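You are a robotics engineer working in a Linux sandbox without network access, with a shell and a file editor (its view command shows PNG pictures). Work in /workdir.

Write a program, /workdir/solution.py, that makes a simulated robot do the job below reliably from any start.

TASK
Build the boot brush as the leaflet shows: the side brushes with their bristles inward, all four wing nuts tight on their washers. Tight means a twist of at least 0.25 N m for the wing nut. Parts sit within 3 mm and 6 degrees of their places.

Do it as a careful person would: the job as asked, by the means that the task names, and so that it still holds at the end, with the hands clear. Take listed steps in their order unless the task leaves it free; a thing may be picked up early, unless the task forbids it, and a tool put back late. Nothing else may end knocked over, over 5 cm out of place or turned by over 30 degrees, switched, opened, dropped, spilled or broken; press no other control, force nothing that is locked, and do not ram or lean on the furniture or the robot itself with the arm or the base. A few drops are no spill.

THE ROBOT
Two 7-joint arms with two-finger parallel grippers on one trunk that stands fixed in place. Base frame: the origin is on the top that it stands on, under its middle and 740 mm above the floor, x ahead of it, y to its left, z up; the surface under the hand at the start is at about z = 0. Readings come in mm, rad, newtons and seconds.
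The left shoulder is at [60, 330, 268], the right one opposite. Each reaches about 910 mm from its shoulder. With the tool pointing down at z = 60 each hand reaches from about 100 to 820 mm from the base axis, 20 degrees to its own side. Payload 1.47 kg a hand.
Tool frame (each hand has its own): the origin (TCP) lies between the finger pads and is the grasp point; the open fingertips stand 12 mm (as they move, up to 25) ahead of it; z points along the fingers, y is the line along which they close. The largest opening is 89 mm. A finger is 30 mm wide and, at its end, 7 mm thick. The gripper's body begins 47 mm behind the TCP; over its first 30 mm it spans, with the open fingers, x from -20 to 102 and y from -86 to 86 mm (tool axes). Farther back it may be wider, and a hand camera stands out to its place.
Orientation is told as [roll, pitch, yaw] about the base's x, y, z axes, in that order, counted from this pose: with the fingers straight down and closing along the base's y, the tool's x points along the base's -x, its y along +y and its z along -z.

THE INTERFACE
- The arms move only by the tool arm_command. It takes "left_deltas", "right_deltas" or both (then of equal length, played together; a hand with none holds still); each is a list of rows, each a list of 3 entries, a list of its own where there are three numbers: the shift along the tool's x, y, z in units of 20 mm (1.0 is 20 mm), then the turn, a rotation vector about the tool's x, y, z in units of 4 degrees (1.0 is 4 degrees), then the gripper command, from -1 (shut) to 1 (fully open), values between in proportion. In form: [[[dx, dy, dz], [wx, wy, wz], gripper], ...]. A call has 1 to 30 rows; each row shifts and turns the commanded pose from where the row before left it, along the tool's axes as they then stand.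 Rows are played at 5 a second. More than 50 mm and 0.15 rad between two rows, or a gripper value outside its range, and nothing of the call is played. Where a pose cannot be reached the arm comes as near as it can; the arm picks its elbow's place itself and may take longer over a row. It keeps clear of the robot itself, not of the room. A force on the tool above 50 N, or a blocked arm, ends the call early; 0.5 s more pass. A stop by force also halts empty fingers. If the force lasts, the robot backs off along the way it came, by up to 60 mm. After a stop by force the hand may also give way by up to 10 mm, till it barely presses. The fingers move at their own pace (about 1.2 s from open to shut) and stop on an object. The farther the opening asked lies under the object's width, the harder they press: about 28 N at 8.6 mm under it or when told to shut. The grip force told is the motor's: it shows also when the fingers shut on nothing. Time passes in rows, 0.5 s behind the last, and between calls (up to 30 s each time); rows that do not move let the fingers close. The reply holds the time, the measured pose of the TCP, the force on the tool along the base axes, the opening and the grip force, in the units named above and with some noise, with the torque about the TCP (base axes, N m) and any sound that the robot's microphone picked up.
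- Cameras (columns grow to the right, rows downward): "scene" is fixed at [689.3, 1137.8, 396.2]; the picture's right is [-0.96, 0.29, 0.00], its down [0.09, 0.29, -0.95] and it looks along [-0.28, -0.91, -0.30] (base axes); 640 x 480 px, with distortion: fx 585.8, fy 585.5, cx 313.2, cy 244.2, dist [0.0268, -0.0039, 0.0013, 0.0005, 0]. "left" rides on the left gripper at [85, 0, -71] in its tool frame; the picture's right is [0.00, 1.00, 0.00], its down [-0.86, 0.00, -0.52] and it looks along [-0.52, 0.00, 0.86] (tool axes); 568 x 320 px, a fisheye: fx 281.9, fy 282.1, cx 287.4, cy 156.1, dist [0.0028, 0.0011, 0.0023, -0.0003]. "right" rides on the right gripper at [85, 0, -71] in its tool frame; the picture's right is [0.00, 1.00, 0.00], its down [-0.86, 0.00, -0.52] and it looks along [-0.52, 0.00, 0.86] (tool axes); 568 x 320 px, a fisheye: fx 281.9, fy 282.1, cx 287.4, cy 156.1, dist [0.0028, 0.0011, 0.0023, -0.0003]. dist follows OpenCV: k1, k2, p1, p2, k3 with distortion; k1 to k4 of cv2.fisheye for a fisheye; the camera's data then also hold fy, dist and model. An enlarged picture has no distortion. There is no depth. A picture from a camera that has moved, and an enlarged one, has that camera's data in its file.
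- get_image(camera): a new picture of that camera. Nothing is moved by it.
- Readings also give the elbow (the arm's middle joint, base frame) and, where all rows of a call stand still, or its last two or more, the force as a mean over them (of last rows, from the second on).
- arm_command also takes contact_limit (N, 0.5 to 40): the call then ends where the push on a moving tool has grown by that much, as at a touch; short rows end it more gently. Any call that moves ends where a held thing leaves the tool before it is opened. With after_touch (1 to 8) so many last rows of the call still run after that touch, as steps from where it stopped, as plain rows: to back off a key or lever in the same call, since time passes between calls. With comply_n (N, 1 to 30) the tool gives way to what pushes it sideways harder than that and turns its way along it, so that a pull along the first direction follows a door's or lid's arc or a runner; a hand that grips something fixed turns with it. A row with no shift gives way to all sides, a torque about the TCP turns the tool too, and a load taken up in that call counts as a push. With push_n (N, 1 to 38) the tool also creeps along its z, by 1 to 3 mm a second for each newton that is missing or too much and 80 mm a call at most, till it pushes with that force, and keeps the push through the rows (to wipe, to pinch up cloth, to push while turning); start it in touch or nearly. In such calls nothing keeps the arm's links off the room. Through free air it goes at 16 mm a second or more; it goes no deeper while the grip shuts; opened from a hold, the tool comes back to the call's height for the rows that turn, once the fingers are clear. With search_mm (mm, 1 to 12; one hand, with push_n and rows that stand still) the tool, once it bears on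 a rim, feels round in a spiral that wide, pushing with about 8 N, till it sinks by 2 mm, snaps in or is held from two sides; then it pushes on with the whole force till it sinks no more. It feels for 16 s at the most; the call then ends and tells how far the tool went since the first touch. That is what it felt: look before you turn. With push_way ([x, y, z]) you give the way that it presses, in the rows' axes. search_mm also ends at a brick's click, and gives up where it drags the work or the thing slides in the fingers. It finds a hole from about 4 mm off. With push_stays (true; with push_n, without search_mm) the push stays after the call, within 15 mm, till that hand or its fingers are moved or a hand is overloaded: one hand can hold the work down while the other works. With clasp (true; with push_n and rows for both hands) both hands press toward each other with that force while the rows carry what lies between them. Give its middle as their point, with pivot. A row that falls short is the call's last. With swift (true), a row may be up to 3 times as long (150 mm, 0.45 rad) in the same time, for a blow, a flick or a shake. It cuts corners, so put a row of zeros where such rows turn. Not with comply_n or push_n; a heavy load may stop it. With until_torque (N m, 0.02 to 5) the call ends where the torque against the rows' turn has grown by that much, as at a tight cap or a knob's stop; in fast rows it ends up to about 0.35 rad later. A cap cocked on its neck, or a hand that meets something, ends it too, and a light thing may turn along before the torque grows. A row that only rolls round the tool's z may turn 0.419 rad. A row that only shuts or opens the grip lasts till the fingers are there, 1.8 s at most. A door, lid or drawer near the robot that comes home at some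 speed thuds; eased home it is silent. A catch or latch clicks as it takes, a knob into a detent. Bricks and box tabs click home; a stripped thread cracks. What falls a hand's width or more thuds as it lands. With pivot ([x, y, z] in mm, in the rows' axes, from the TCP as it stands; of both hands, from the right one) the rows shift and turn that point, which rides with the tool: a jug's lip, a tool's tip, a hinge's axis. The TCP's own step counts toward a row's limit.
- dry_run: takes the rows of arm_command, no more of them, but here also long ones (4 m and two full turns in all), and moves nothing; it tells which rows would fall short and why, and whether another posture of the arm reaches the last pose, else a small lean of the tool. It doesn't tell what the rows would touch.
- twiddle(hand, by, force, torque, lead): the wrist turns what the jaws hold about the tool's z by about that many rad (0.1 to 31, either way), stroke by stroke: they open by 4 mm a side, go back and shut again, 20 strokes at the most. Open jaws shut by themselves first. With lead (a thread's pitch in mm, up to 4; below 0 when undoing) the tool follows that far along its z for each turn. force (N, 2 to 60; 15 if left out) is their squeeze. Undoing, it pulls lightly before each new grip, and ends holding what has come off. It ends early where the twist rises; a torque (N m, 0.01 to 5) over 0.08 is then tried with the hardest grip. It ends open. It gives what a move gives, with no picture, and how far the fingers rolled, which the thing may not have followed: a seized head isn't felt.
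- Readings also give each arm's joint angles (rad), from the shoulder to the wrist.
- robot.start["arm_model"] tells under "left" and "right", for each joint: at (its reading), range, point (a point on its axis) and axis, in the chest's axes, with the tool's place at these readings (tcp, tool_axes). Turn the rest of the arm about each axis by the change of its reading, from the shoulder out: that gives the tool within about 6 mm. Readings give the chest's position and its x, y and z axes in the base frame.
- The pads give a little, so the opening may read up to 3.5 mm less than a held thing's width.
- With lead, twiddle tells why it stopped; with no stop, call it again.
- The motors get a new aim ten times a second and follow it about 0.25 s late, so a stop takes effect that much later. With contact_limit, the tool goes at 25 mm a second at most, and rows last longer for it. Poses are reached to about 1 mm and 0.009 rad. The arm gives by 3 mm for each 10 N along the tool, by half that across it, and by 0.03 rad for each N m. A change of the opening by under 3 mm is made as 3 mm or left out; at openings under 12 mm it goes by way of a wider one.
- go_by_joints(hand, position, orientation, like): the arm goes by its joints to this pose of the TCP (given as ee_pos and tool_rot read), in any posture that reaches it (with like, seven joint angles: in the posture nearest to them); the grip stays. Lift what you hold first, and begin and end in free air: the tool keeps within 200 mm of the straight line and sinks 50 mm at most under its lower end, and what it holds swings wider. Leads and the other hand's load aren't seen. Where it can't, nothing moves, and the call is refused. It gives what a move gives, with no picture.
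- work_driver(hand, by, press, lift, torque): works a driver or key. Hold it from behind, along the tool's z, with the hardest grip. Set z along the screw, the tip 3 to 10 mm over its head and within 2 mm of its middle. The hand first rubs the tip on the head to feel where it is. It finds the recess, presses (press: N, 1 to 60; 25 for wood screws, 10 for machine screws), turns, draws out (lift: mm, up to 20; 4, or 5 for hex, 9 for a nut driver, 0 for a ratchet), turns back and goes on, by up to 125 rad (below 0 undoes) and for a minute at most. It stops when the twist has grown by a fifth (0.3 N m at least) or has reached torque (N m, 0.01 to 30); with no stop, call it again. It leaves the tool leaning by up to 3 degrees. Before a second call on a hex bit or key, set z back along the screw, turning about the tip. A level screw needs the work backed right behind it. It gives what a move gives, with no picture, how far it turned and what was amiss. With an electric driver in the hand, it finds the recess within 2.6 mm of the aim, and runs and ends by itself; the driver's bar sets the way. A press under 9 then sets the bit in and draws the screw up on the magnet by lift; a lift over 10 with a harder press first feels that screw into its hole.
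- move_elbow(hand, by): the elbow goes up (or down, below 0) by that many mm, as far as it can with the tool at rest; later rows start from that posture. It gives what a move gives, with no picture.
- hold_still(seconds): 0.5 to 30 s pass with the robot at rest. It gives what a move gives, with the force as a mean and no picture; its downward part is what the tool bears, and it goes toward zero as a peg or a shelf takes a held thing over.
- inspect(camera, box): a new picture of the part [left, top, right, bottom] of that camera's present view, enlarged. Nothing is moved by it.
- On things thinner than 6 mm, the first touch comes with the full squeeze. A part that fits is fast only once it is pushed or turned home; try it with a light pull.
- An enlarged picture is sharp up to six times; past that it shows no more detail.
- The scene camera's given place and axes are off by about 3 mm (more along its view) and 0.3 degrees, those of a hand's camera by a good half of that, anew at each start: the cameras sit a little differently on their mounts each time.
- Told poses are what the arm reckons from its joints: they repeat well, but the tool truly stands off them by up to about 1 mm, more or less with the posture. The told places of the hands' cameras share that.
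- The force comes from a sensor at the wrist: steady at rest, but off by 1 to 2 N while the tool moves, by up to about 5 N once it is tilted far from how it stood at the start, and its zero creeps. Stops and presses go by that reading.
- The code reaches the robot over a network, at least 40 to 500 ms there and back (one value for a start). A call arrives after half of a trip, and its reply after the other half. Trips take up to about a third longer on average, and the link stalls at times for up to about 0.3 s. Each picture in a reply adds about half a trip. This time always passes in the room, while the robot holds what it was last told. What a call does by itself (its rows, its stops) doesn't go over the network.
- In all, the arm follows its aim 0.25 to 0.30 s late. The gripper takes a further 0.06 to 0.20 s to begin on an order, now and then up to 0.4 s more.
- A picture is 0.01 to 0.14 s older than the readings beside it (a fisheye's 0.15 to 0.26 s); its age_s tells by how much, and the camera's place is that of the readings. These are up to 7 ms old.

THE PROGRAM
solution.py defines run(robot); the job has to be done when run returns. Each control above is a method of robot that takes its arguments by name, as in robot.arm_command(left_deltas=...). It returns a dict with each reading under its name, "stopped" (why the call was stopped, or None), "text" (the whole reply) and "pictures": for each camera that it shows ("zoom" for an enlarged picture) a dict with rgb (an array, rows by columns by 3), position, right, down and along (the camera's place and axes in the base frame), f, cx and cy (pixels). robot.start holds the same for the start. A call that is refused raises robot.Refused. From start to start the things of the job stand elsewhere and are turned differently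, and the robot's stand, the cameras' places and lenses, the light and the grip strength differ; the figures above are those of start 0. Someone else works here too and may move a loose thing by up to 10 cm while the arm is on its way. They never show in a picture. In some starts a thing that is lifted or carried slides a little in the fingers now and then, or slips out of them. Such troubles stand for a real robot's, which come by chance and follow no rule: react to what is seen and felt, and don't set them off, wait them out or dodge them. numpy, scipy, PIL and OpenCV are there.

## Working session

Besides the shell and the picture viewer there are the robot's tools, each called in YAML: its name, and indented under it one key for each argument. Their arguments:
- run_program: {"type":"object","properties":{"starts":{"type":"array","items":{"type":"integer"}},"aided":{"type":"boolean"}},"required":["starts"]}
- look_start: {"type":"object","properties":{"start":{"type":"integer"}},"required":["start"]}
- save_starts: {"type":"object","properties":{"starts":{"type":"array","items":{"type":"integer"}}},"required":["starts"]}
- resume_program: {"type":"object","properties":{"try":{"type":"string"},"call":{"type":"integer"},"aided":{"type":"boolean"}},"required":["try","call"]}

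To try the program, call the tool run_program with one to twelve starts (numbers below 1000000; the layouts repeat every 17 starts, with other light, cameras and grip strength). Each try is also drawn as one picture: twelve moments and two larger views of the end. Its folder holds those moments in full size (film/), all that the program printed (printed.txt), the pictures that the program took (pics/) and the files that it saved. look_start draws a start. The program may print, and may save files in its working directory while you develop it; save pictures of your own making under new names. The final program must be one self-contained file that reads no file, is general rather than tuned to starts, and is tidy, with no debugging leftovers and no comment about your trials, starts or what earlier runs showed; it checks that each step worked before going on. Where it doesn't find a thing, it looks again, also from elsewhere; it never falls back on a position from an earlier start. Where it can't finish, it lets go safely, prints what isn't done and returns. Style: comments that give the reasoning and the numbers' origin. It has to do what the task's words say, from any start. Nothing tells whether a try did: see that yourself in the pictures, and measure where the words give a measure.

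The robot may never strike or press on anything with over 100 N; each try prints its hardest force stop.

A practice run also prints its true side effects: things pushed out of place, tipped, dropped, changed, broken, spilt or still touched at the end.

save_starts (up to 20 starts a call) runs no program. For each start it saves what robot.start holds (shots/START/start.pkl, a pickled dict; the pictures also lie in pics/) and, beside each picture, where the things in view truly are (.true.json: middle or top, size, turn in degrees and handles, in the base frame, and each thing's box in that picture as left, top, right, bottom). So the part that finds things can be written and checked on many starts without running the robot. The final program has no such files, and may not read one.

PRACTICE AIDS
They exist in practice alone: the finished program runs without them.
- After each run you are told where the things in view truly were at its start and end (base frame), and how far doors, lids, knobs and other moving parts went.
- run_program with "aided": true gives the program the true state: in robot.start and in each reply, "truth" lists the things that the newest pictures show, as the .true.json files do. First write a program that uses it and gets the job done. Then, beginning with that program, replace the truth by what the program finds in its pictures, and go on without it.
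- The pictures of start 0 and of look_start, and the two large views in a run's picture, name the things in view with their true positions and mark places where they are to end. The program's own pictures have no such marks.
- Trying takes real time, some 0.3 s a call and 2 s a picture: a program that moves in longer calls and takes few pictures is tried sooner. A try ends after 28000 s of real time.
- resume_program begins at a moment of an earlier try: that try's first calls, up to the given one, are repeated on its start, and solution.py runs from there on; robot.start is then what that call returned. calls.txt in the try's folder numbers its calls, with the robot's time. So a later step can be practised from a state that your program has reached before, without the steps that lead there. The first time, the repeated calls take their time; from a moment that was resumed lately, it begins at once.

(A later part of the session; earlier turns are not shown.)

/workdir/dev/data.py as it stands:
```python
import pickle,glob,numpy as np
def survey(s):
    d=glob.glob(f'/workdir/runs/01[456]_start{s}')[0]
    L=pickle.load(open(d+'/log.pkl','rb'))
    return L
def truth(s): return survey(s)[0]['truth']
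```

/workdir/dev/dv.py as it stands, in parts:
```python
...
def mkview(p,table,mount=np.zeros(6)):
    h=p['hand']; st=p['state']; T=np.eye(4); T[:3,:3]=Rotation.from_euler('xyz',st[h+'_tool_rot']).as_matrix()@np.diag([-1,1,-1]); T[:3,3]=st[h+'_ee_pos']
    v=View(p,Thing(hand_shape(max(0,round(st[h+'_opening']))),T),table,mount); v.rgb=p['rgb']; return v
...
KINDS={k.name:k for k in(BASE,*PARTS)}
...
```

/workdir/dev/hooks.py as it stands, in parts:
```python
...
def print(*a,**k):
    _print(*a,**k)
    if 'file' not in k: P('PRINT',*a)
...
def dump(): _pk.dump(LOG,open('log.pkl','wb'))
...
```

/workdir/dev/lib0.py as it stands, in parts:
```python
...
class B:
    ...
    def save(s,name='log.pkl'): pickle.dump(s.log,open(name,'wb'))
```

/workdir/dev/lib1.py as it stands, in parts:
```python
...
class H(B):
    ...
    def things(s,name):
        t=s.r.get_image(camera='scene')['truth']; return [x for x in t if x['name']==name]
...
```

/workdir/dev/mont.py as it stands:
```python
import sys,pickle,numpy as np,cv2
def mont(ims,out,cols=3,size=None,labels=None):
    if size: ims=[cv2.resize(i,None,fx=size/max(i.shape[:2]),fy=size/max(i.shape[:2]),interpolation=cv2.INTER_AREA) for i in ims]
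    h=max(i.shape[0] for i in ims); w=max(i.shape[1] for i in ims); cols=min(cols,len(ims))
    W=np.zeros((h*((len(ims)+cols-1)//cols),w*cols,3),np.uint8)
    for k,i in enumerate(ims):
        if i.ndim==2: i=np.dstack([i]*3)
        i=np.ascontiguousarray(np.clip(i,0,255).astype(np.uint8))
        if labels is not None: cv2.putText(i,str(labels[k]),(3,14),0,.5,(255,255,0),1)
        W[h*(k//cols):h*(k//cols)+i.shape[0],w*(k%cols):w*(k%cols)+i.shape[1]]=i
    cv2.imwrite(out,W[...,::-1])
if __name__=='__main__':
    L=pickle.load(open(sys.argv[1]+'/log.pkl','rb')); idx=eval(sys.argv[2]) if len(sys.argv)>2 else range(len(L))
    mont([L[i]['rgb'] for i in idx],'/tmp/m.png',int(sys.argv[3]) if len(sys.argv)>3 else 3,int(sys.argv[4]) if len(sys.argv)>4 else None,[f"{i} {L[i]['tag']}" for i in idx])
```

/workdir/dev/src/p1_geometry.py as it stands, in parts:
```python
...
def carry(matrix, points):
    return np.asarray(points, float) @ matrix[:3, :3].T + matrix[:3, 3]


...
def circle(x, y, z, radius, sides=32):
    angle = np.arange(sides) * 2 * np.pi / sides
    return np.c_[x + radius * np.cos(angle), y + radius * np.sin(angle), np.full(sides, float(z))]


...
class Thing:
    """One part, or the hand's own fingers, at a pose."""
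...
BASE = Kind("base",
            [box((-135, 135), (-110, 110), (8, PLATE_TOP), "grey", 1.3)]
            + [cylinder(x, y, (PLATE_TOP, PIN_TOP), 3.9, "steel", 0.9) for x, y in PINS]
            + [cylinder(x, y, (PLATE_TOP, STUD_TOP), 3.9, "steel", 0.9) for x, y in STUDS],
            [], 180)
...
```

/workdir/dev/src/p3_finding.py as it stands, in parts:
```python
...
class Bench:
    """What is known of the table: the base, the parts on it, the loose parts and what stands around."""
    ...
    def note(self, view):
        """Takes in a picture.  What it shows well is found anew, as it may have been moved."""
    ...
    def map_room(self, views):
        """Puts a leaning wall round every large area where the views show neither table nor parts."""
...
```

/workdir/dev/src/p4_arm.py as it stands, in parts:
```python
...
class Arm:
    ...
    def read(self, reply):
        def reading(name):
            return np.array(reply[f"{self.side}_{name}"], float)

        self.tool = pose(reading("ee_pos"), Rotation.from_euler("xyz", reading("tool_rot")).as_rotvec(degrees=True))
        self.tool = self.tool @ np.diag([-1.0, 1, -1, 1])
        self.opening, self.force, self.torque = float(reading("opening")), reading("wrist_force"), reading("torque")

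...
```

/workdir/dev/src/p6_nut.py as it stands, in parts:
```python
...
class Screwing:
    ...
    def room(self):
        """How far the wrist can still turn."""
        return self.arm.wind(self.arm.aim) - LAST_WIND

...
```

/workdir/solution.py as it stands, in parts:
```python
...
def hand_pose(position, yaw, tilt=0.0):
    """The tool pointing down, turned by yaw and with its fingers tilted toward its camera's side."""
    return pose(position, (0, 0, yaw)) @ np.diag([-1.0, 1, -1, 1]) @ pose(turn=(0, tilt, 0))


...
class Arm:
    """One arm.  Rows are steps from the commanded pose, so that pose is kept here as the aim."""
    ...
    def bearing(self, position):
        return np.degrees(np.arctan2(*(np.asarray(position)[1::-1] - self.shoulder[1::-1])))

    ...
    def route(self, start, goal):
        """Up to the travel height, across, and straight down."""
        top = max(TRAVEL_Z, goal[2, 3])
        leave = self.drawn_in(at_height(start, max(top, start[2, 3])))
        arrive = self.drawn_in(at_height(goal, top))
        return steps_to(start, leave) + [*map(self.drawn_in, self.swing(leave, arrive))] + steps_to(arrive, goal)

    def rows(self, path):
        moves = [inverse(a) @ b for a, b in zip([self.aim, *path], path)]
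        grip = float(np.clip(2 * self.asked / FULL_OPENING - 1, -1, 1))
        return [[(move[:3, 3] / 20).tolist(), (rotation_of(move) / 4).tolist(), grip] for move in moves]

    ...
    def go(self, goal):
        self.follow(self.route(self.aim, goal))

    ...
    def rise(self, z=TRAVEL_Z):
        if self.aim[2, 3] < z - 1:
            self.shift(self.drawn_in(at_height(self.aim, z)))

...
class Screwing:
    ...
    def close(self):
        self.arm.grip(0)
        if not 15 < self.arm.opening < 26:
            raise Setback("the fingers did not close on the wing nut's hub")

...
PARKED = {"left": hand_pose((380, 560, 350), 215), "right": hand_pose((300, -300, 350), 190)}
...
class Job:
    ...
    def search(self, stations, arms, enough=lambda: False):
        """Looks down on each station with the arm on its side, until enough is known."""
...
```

```bash
cd /workdir; cat > dev/mkbench.py <<'E'
exec(open('/workdir/dev/dv.py').read())
C=pickle.load(open('dev/cal.pkl','rb')); out={}
for s in range(17):
    L=survey(s); B=Bench(); VV=[]
    for h,idx in(('left',(6,4,2)),('right',(16,14,12))):
        tab,mount,bp=C[s][h]; B.base=Thing(BASE,bp)
        for i in idx: v=mkview(L[i],tab,mount); VV.append(v); B.note(v)
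    B.map_room(VV)
    out[s]=dict(base=B.base.pose,loose=[(t.kind.name,t.pose,t.score) for t in B.loose],room=B.room)
    print(s,len(B.loose),flush=True)
pickle.dump(out,open('dev/benches.pkl','wb'))
E
time python3 dev/mkbench.py
```

```text
0 18
1 18
2 17
3 18
4 18
5 18
6 18
7 18
8 18
9 18
10 18
11 18
12 17
13 18
14 18
15 18
16 18
real	1m22.681s
user	1m13.900s
sys	0m1.058s
```

```bash
cd /workdir; cat >> dev/dv.py <<'E'
def bench_of(s):
    d=pickle.load(open('/workdir/dev/benches.pkl','rb'))[s]; B=Bench(); B.base=Thing(BASE,d['base']); B.room=d['room']
    for n,p,sc in d['loose']: t=Thing(KINDS[n],p); t.score=sc; B.loose.append(t)
    return B
E
cat > /tmp/map.py <<'E'
exec(open('/workdir/dev/dv.py').read())
col={'grey':(150,150,150),'steel':(90,90,200),'wood':(200,160,90),'bristle':(90,40,20),'green':(0,170,0),'brass':(230,0,0)}
ims=[]
for s in range(17):
    B=bench_of(s); im=np.full((400,400,3),255,np.uint8)
    def px(p): p=np.atleast_2d(p); return np.c_[(800-p[:,1])*0.36,(850-p[:,0])*0.36].round().astype(np.int32)
    for t in B.things():
        for so in t.kind.solids: cv2.fillConvexPoly(im,cv2.convexHull(px(carry(t.pose,so.corners))),col[so.colour])
    for q in px(B.room[B.room[:,2]<1]): cv2.circle(im,tuple(q),0,(0,0,0),-1)
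    for y in(330,-330): cv2.circle(im,tuple(px([60,y])[0]),20,(0,0,255),1)
    cv2.circle(im,tuple(px([60,330])[0]),int(.36*200),(200,200,255),1)
    cv2.circle(im,tuple(px([0,0])[0]),3,(255,0,255),-1)
    cv2.putText(im,str(s),(5,20),0,.7,(0,0,0),2); cv2.rectangle(im,(0,0),(399,399),(0,0,0)); ims.append(im)
ims+= [np.full((400,400,3),255,np.uint8)]*3
from PIL import Image
Image.fromarray(np.vstack([np.hstack(ims[i:i+5]) for i in range(0,20,5)])).save('/tmp/m.png')
E
python3 /tmp/map.py
```

```text
(no output)
```

View /tmp/m.png

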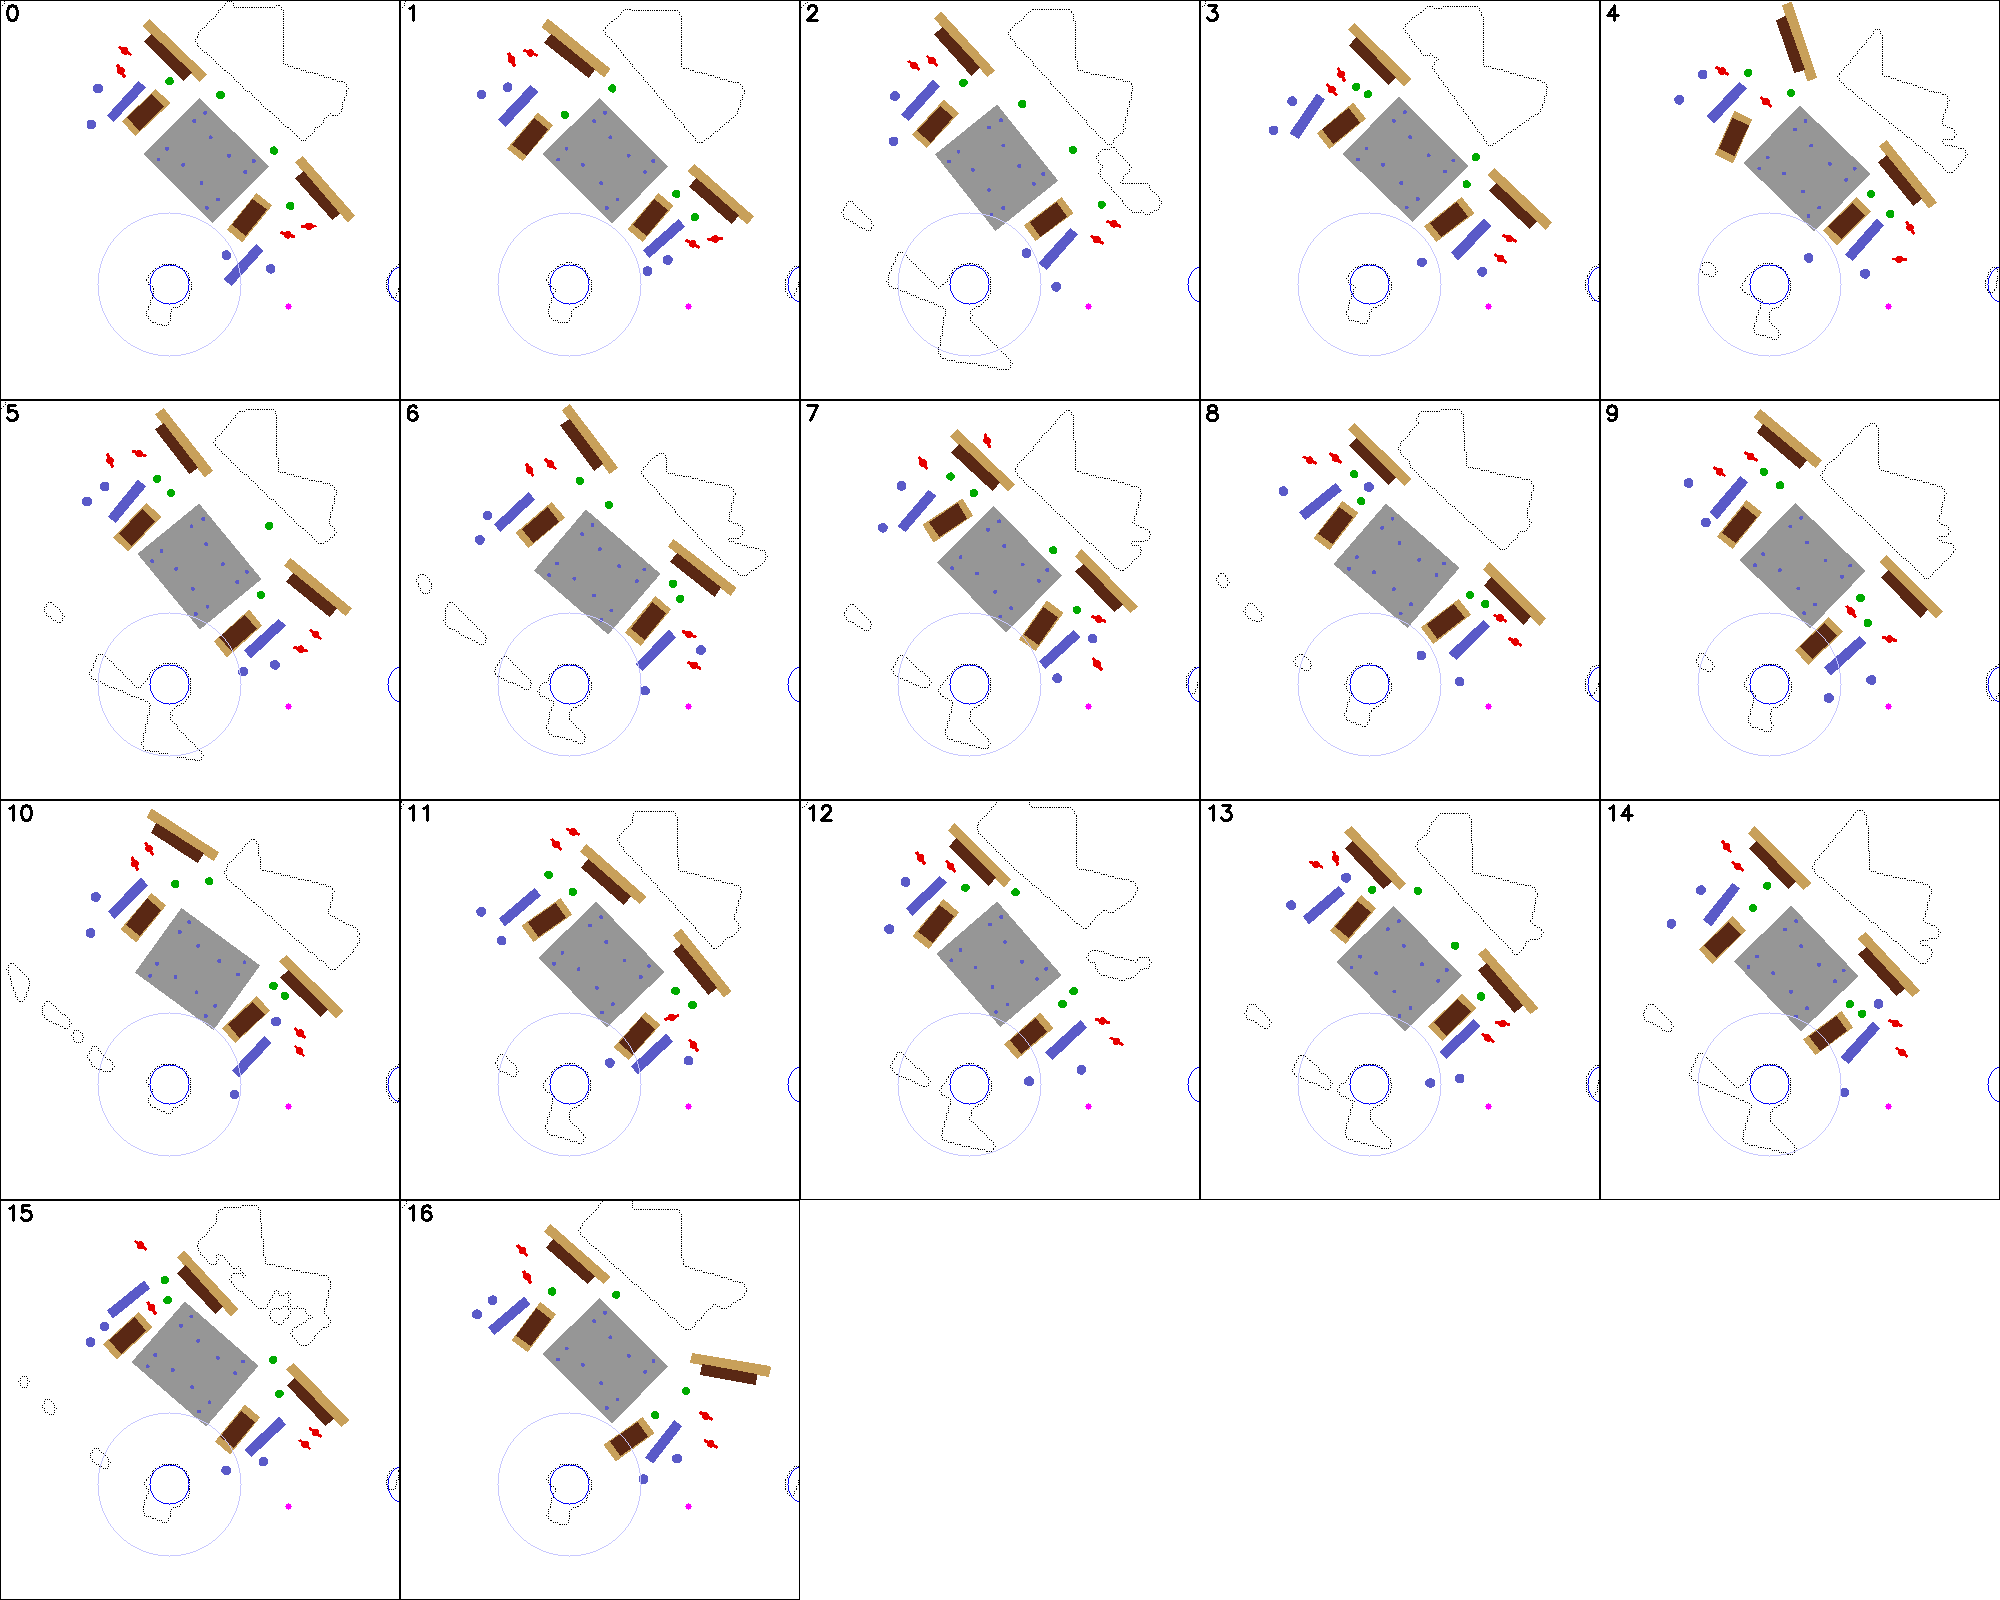

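```bash
cd /workdir; python3 - <<'E'
import pickle,numpy as np
from PIL import Image
ims=[pickle.load(open(f'shots/{s}/start.pkl','rb'))['pictures']['scene']['rgb'] for s in (0,3,9,4,15,8)]
Image.fromarray(np.vstack([np.hstack(ims[:3]),np.hstack(ims[3:])])).save('/tmp/m.png')
E
ls runs/023_start27 runs/023_start27/* | head -30
```

```text
runs/023_start27/calls.txt
runs/023_start27/film.png
runs/023_start27/log.pkl
runs/023_start27/printed.txt
runs/023_start27/solution.py
runs/023_start27/trace.txt

runs/023_start27:
calls.txt
film.png
log.pkl
printed.txt
solution.py
trace.txt
```

View /tmp/m.png

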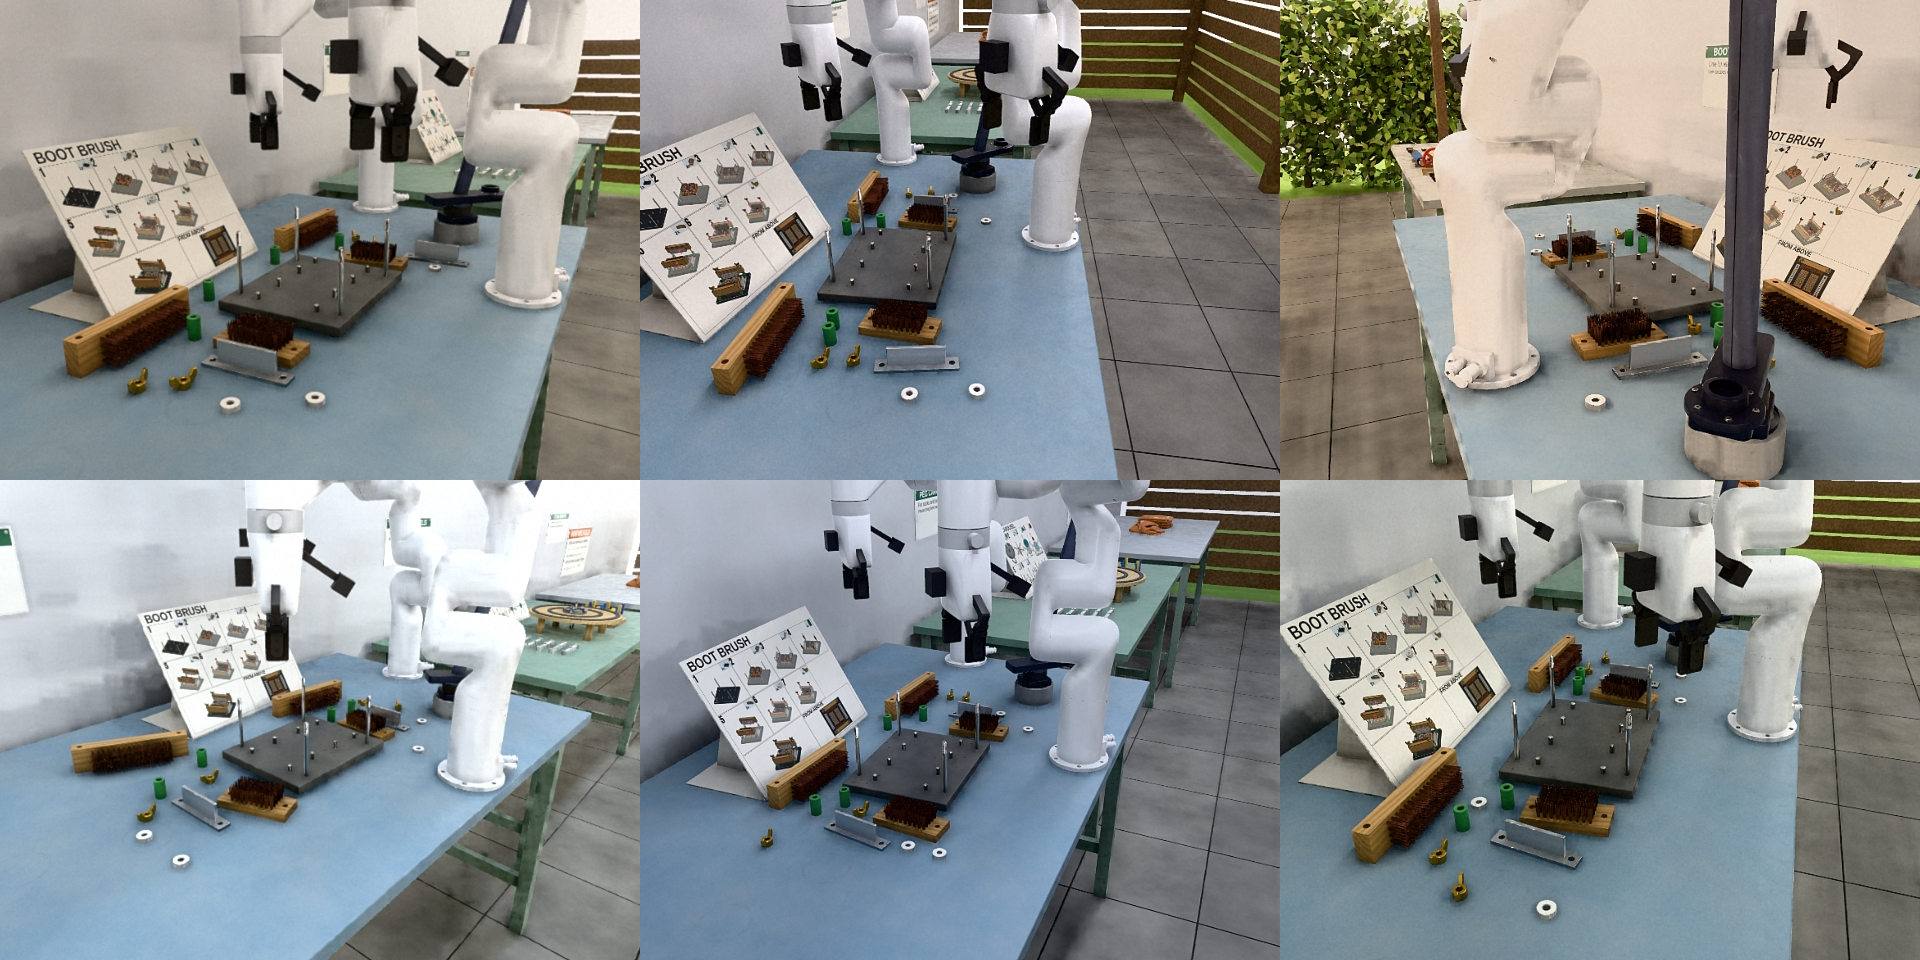

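```bash
cd /workdir; python3 - <<'E'
import pickle,numpy as np,cv2
np.set_printoptions(precision=1,suppress=True)
P={s:pickle.load(open(f'shots/{s}/start.pkl','rb'))['pictures']['scene'] for s in range(17)}
def ray(s,u,v):
    p=P[s]; d=np.array(p['right'])*(u-p['cx'])/p['f']+np.array(p['down'])*(v-p['cy'])/p['f']+np.array(p['along']); return np.array(p['position']),d/np.linalg.norm(d)
def tri(*o):
    A=np.zeros((3,3));b=np.zeros(3)
    for x in o:
        c,d=ray(*x);M=np.eye(3)-np.outer(d,d);A+=M;b+=M@c
    return np.linalg.solve(A,b)
def onz(s,u,v,z): c,d=ray(s,u,v); return c+d*(z-c[2])/d[2]
print('foot',onz(0,456,238,0),onz(3,338,186,0),onz(15,393,219,0),onz(9,455,455,0))
print('post base',tri((0,461,194),(3,330,153),(9,461,362)))
def plane(s,a,b): c,d=ray(s,*a);_,e=ray(s,*b);n=np.cross(d,e);return n,n@c
n1,k1=plane(0,(461,194),(517,2));n2,k2=plane(9,(461,362),(470,2))
for z in(100,200,300,400,500,600): print(np.linalg.solve([n1,n2,[0,0,1]],[k1,k2,z]))
from PIL import Image
ims=[cv2.resize(P[0]['rgb'][120:280,400:560],None,fx=4,fy=4,interpolation=cv2.INTER_CUBIC),cv2.resize(P[3]['rgb'][70:230,260:420],None,fx=4,fy=4,interpolation=cv2.INTER_CUBIC),cv2.resize(P[9]['rgb'][320:480,380:540],None,fx=4,fy=4,interpolation=cv2.INTER_CUBIC)]
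Image.fromarray(np.hstack(ims)).save('/tmp/m.png')
E
grep -n -i -B6 -A3 "leant" runs/023_start27/trace.txt | cut -c1-260 | head -50
```

```text
foot [-7.5 -7.   0. ] [-15.9 -13.6   0. ] [13.1 20.6  0. ] [ -9.1 -11.7   0. ]
post base [  0.7 -10.5 102.8]
[-13.5 -11.1 100. ]
[-36.5  -9.3 200. ]
[-59.4  -7.6 300. ]
[-82.4  -5.8 400. ]
[-105.4   -4.1  500. ]
[-128.4   -2.3  600. ]
376-[519 883s]   sink [8 3 1] True at [ 34.6 148.1  27.8] e [-0.  0.  0.] [-0.  0. -0.] F [-0.1 -0.1  0.8] T [0.   0.03 0.02] op 22.8
377-[523 888s]    dry: right hand would fall short: row 8, 9, 10, 11, 12, 13, 14, 15, 16 (row 8: the arm would meet the other arm; short by 38.0 mm and 0.122 rad; another po
378-[524 888s]    dry: right hand would fall short: row 8, 9, 10, 11, 12, 13, 14, 15, 16, 17, 18, 19, 20 (row 8: the arm would meet the other arm; short by 25.0 mm and 0.122
379-[525 888s]    dry: right hand would fall short: row 8, 9, 10, 11, 12, 13, 14, 15, 16 (row 8: the arm would meet the other arm; short by 39.0 mm and 0.087 rad; another po
380-[526 888s]    dry: right hand would fall short: row 8, 9, 10, 11, 12, 13, 14, 15, 16, 17, 18, 19, 20, 21, 22, 23, 24 (row 8: the arm would meet the other arm; short by 1
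381-[527 888s]    dry: right hand would fall short: row 8, 9, 10, 11, 12, 13, 14, 15, 16, 17 (row 8: the arm would meet the other arm; short by 37.0 mm and 0.052 rad; anothe
382:[528 896s]    stop: stopped in row 24 (right hand): the arm was blocked; the commanded pos ['the right forearm leant on something, up to 19 N', 'stops so far: 1']
383-[528 896s] PRINT Trying again: the right arm stopped: stopped in row 24 (right hand): the arm was blocked; the commanded pose is now the measured one.
384:[529 897s]    stop:  ['the right forearm leant on something, up to 4 N', 'stops so far: 1']
385-[530 899s]    stop:  ['stops so far: 1']
386-[531 900s]    stop:  ['stops so far: 1']
387-[533 904s]    stop:  ['stops so far: 1']
```

View /tmp/m.png

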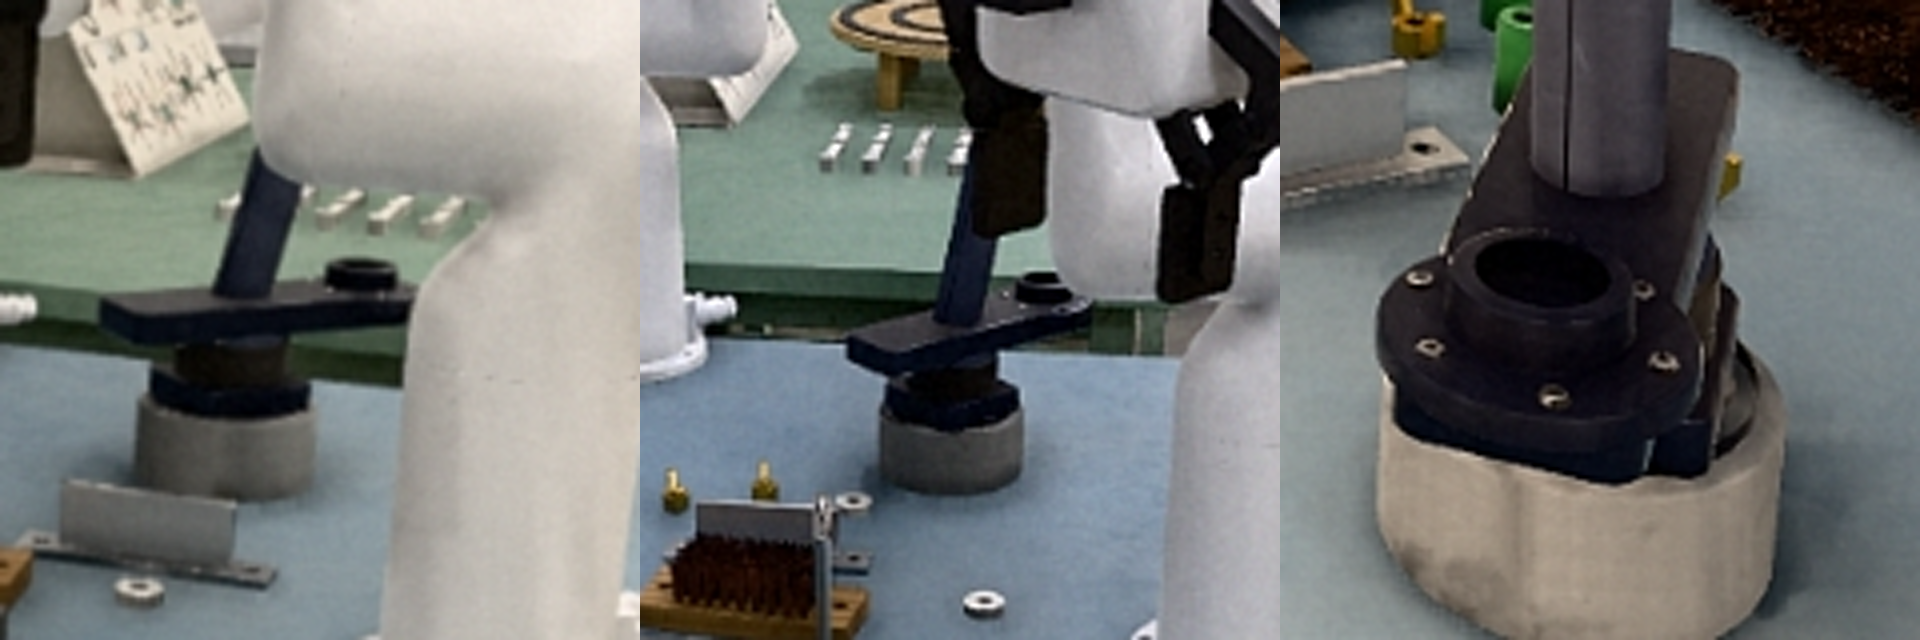

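```bash
cd /workdir; cat > /tmp/x_probe.py <<'E'
import re
def run(robot):
    L,R=Arm(robot,'left'),Arm(robot,'right')
    for a in (L,R): a.rise(350)
    R.go(PARKED['right']); f=open('probe.txt','w')
    def dry(a,path):
        picks=np.unique(np.linspace(0,len(path)-1,30).round().astype(int)); pp=[path[i] for i in picks]
        t=robot.dry_run(**{a.side+'_deltas':a.rows(pp)})['text']
        if 'fall short' not in t: return '   ok  '
        n=int(re.search(r'row (\d+)',t).group(1)); why=re.search(r'\(row \d+: ([^;]*)',t).group(1)
        W.setdefault(why,chr(97+len(W))); 
        last=max(map(int,re.findall(r'\d+',t.split('(')[0])))
        return f'{W[why]}{pp[n-1][2,3]:4.0f}{"!" if last==len(pp) else " "}{"P" if "another posture of the arm reaches" in t or "another posture reaches" in t else " "}' if not EX.setdefault(why,t) is None else ''
    W={};EX={}
    pts=[(r,b) for r in(120,150,180,220) for b in(-35,-60,-90,-105)]
    def at(r,b): return (60+r*np.cos(np.radians(b)),330+r*np.sin(np.radians(b)),27)
    L.go(hand_pose((380,300,245),180))
    opts=[(0,180),(0,90),(15,40),(15,320),(25,40),(25,320),(35,40),(35,320),(-15,180),(-25,180),(-25,140)]
    print('LEFT',opts,file=f)
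    for r,b in pts:
        print(r,b,*[dry(L,L.route(L.aim,hand_pose(at(r,b),b+w,t))) for t,w in opts],file=f,flush=True)
    for park in (PARKED['left'],hand_pose((358,846,250),240),hand_pose((164,921,250),260)):
        L.go(park); print('RIGHT',park[:3,3],file=f)
        for r,b in pts:
            print(r,b,*[dry(R,R.route(R.aim,hand_pose(at(r,b),R.bearing(at(r,b))+w))) for w in (45,90,135,180,225,270,315)],file=f,flush=True)
    print(W,EX,file=f); f.close()
E
cat dev/src/p*.py /tmp/x_probe.py > solution.py
```

```text
(no output)
```

run_program:
  starts: [0]

```text
start 0: the program ran to its end; ended at 112 s after 519 calls; force stops 0; side effects: none; picture: runs/024_start0/film.png
truly, at the start (base frame, mm): boot brush base middle [407.0, 230.0, 66.0], turned -135.0 degrees; sole brush middle [540.0, 398.0, 22.0], turned -136.0 degrees; mud scraper middle [571.0, 452.0, 20.0], turned -132.0 degrees; side brush middle [701.0, 326.0, 25.0], turned 46.0 degrees; sole brush middle [249.0, 109.0, 22.0], turned -129.0 degrees; mud scraper middle [117.0, 125.0, 20.0], turned -133.0 degrees; side brush middle [317.0, -91.0, 25.0], turned 41.0 degrees; green spacer middle [587.0, 189.0, 18.0], turned -129.0 degrees; thick washer middle [506.0, 547.0, 4.0], turned -132.0 degrees; green spacer middle [626.0, 331.0, 18.0], turned -157.0 degrees; thick washer middle [606.0, 528.0, 4.0], turned -127.0 degrees; green spacer middle [435.0, 40.0, 18.0], turned -122.0 degrees; thick washer middle [107.0, 50.0, 4.0], turned -125.0 degrees; green spacer middle [281.0, -5.0, 18.0], turned -111.0 degrees; thick washer middle [145.0, 172.0, 4.0], turned -157.0 degrees; wing nut middle [708.0, 455.0, 11.0], turned -122.0 degrees
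truly, at the end (base frame, mm): boot brush base middle [407.0, 230.0, 66.0], turned -135.0 degrees; sole brush middle [540.0, 398.0, 22.0], turned -136.0 degrees; mud scraper middle [571.0, 452.0, 20.0], turned -132.0 degrees; side brush middle [701.0, 326.0, 25.0], turned 46.0 degrees; sole brush middle [249.0, 109.0, 22.0], turned -129.0 degrees; mud scraper middle [117.0, 125.0, 20.0], turned -133.0 degrees; side brush middle [317.0, -91.0, 25.0], turned 41.0 degrees; green spacer middle [587.0, 189.0, 18.0], turned -129.0 degrees; thick washer middle [506.0, 547.0, 4.0], turned -132.0 degrees; green spacer middle [626.0, 331.0, 18.0], turned -157.0 degrees; thick washer middle [606.0, 528.0, 4.0], turned -127.0 degrees; green spacer middle [435.0, 40.0, 18.0], turned -122.0 degrees; thick washer middle [107.0, 50.0, 4.0], turned -125.0 degrees; green spacer middle [281.0, -5.0, 18.0], turned -111.0 degrees; thick washer middle [145.0, 172.0, 4.0], turned -157.0 degrees; wing nut middle [708.0, 455.0, 11.0], turned -122.0 degrees
```

```bash
cd /workdir; cat runs/024_start0/probe.txt
```

```text
LEFT [(0, 180), (0, 90), (15, 40), (15, 320), (25, 40), (25, 320), (35, 40), (35, 320), (-15, 180), (-25, 180), (-25, 140)]
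120 -35 a 172!  a 245!  a 100!  a 209!  a  63!P a 136 P a  63!     ok      ok      ok      ok  
120 -60 a 172!P a 245!  a 100!  a 209!  a  63!P a  63 P a  63!P    ok      ok      ok      ok  
120 -90 a 172!  a 245!  a 172!  a 245!P    ok   a 245!P    ok   a 245!P    ok      ok      ok  
120 -105 a 172!  a 245!  a 245!  a 245!P a 172 P a 245!P    ok   a 245!P    ok      ok   a  63!P
150 -35 b  63!P a 209!     ok      ok      ok      ok      ok      ok      ok      ok      ok  
150 -60 b  63!P a 136!     ok      ok      ok      ok      ok      ok      ok      ok      ok  
150 -90 b  63!P a 172!     ok   a  27!P    ok      ok      ok      ok      ok      ok      ok  
150 -105 b  63!P a 245!     ok   a 245!P    ok   a 245!P    ok   a 245!P    ok      ok      ok  
180 -35    ok      ok      ok      ok      ok      ok      ok      ok      ok      ok      ok  
180 -60    ok      ok      ok      ok      ok      ok      ok      ok      ok      ok      ok  
180 -90 a  27!P    ok      ok      ok      ok      ok      ok   a 172!     ok      ok   a  27! 
180 -105 a  27!P a  27!P    ok   a  27!P    ok      ok      ok      ok   a  27!  a  63!     ok  
220 -35    ok      ok      ok      ok      ok      ok      ok      ok      ok      ok      ok  
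220 -60    ok      ok      ok      ok      ok      ok      ok      ok      ok      ok      ok  
220 -90    ok      ok      ok      ok   a  27!  a  63!  a  27!  a 209!     ok   a  27!  a 209! 
220 -105 a 172!     ok      ok      ok      ok   a 209!P    ok   a 245!  a 245!  a 245!  a 245!P
RIGHT [380. 560. 350.]
120 -35 c 252!  c 252!  c 259!  c 259!  c 252!  c 264!  c 256! 
120 -60 c 252!  c 252!  c 259!  c 252   c 265!  c 264!  c 256! 
120 -90 c 252!  c 259!  c 259!  c 259!  c 264!  c 259!  c 263! 
120 -105 c 259!  c 266!  c 259!  c 266!  c 268!  c 262!  c 266! 
150 -35 c 245 P c 245!P c 209!  c 252!P c 245!  c 259!  c 249! 
150 -60 c 252!  c 245!  c 252!  c 252   c 258!  c 259!  c 256! 
150 -90 c 252   c 260!  c 252   c 260!  c 257!  c 254   c 259! 
150 -105 c 252   c 259!  c 252!  c 259!  c 262   c 258!  c 256! 
180 -35    ok      ok      ok   c 245!P    ok   c 255!P    ok  
180 -60 c 245!P c 245!P c 253 P c 245 P c 252!P c 250!P c 249!P
180 -90 a 245 P c 252 P c 245!P c 252!P c 251 P c 254 P c 245!P
180 -105 c 252 P c 245 P c 252!P c 260!P c 251 P c 254!P c 245 P
220 -35    ok      ok      ok      ok      ok   c 172!P    ok  
220 -60    ok      ok   c 209!P    ok   c 245!P    ok   c 209!P
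220 -90    ok   c 245 P    ok   c 245!P    ok   c 245 P    ok  
220 -105    ok      ok   c 245!P c 245 P    ok      ok   a 262!P
RIGHT [358. 846. 250.]
120 -35 c 259!  c 259   c 259!  c 259!  c 265!  c 259!  c 256! 
120 -60 c 252!  c 259!  c 259!  c 259!  c 258!  c 255!  c 256! 
120 -90 c 252!  c 252!  c 252!  c 259!  c 251!  c 254!  c 245! 
120 -105 a 252!  c 252!  c 252!  c 252!  c 251!  c 254!  c 209! 
150 -35 c 252!  c 252!  c 259!  c 252!  c 258!  c 259!  c 256! 
150 -60 c 245!  c 252!  c 252!  c 252!  c 258!  c 250   c 256! 
150 -90 a 245!P c 245!  c 245!P c 252!  c 245!P c 250!  c 209!P
150 -105 c 245!P a 100!  c 245!  c 209!  c 245!P a 100!     ok  
180 -35 c 245!P c 245!P c 252!P c 245!P c 252!P c 255!P c 249!P
180 -60 c 245!P c 245 P c 245!P c 245!P c 252!P c 245 P c 249!P
180 -90 c 209!P    ok   c 245!P c 209!P c 209!P    ok      ok  
180 -105    ok      ok   c 209!P    ok      ok      ok      ok  
220 -35    ok      ok      ok   c 245 P c 245 P c 250!P    ok  
220 -60    ok      ok   c 209!P    ok   c 245!P    ok   c 209!P
220 -90    ok      ok      ok      ok      ok      ok      ok  
220 -105    ok      ok      ok      ok      ok      ok   a 262!P
RIGHT [164. 921. 250.]
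120 -35 c 252!  c 259!  c 259!  c 252!  c 258!  c 255!  c 256! 
120 -60 c 245!  c 252!  c 252!  c 259!  c 252!  c 255!  c 256! 
120 -90 a 252!  c 245!  c 252!  c 252!  c 245!  c 250!  c 209! 
120 -105 c 245!  c 245!  c 245!  c 245!  c 245!  c 249!  c 209! 
150 -35 c 252!  c 252!  c 252!  c 252!  c 258!  c 250!  c 256! 
150 -60 c 245!  c 252!  c 245!  c 252!  c 252!  c 250!  c 252! 
150 -90 a 245!P c 245!  c 245!P c 245!  c 245!P c 245!     ok  
150 -105 c 209!P a 100!  c 245!  c 209!  c 209!P c 100!     ok  
180 -35 c 245!P c 245!P c 252!P c 245!P c 252!P c 250!P c 253!P
180 -60 c 172!P c 245!P c 245!P c 245!P c 245!P c 245!P c 245!P
180 -90    ok      ok   c 209!P c 209!P    ok      ok      ok  
180 -105    ok      ok   c 172!P    ok      ok      ok      ok  
220 -35    ok      ok      ok   c 209!P c 245!P c 245!P    ok  
220 -60    ok      ok      ok      ok   c 209!P    ok      ok  
220 -90    ok      ok      ok      ok      ok      ok      ok  
220 -105    ok      ok      ok      ok      ok      ok   a 262!P
{"the arm would meet the robot's body": 'a', 'joint 2, 4 at its end (1 is at the shoulder)': 'b', 'the arm would meet the other arm': 'c'} {"the arm would meet the robot's body": "left hand would fall short: row 9, 10, 11, 12, 13 (row 9: the arm would meet the robot's body; short by 36.0 mm and 0.0 rad; no clear posture reaches the last pose from here; it does with the tool turned by [-0.052, 0.262, 0.0] rad about the base axes)", 'joint 2, 4 at its end (1 is at the shoulder)': 'left hand would fall short: row 12, 13 (row 12: joint 2, 4 at its end (1 is at the shoulder); short by 20.0 mm and 0.0 rad; another posture of the arm reaches the last pose)', 'the arm would meet the other arm': 'right hand would fall short: row 15, 16, 17, 18, 19, 20, 21, 22 (row 15: the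 arm would meet the other arm; short by 24.0 mm and 0.052 rad; no clear posture reaches the last pose from here; it does with the tool turned by [-0.157, 0.209, 0.0] rad about the base axes)'}
```

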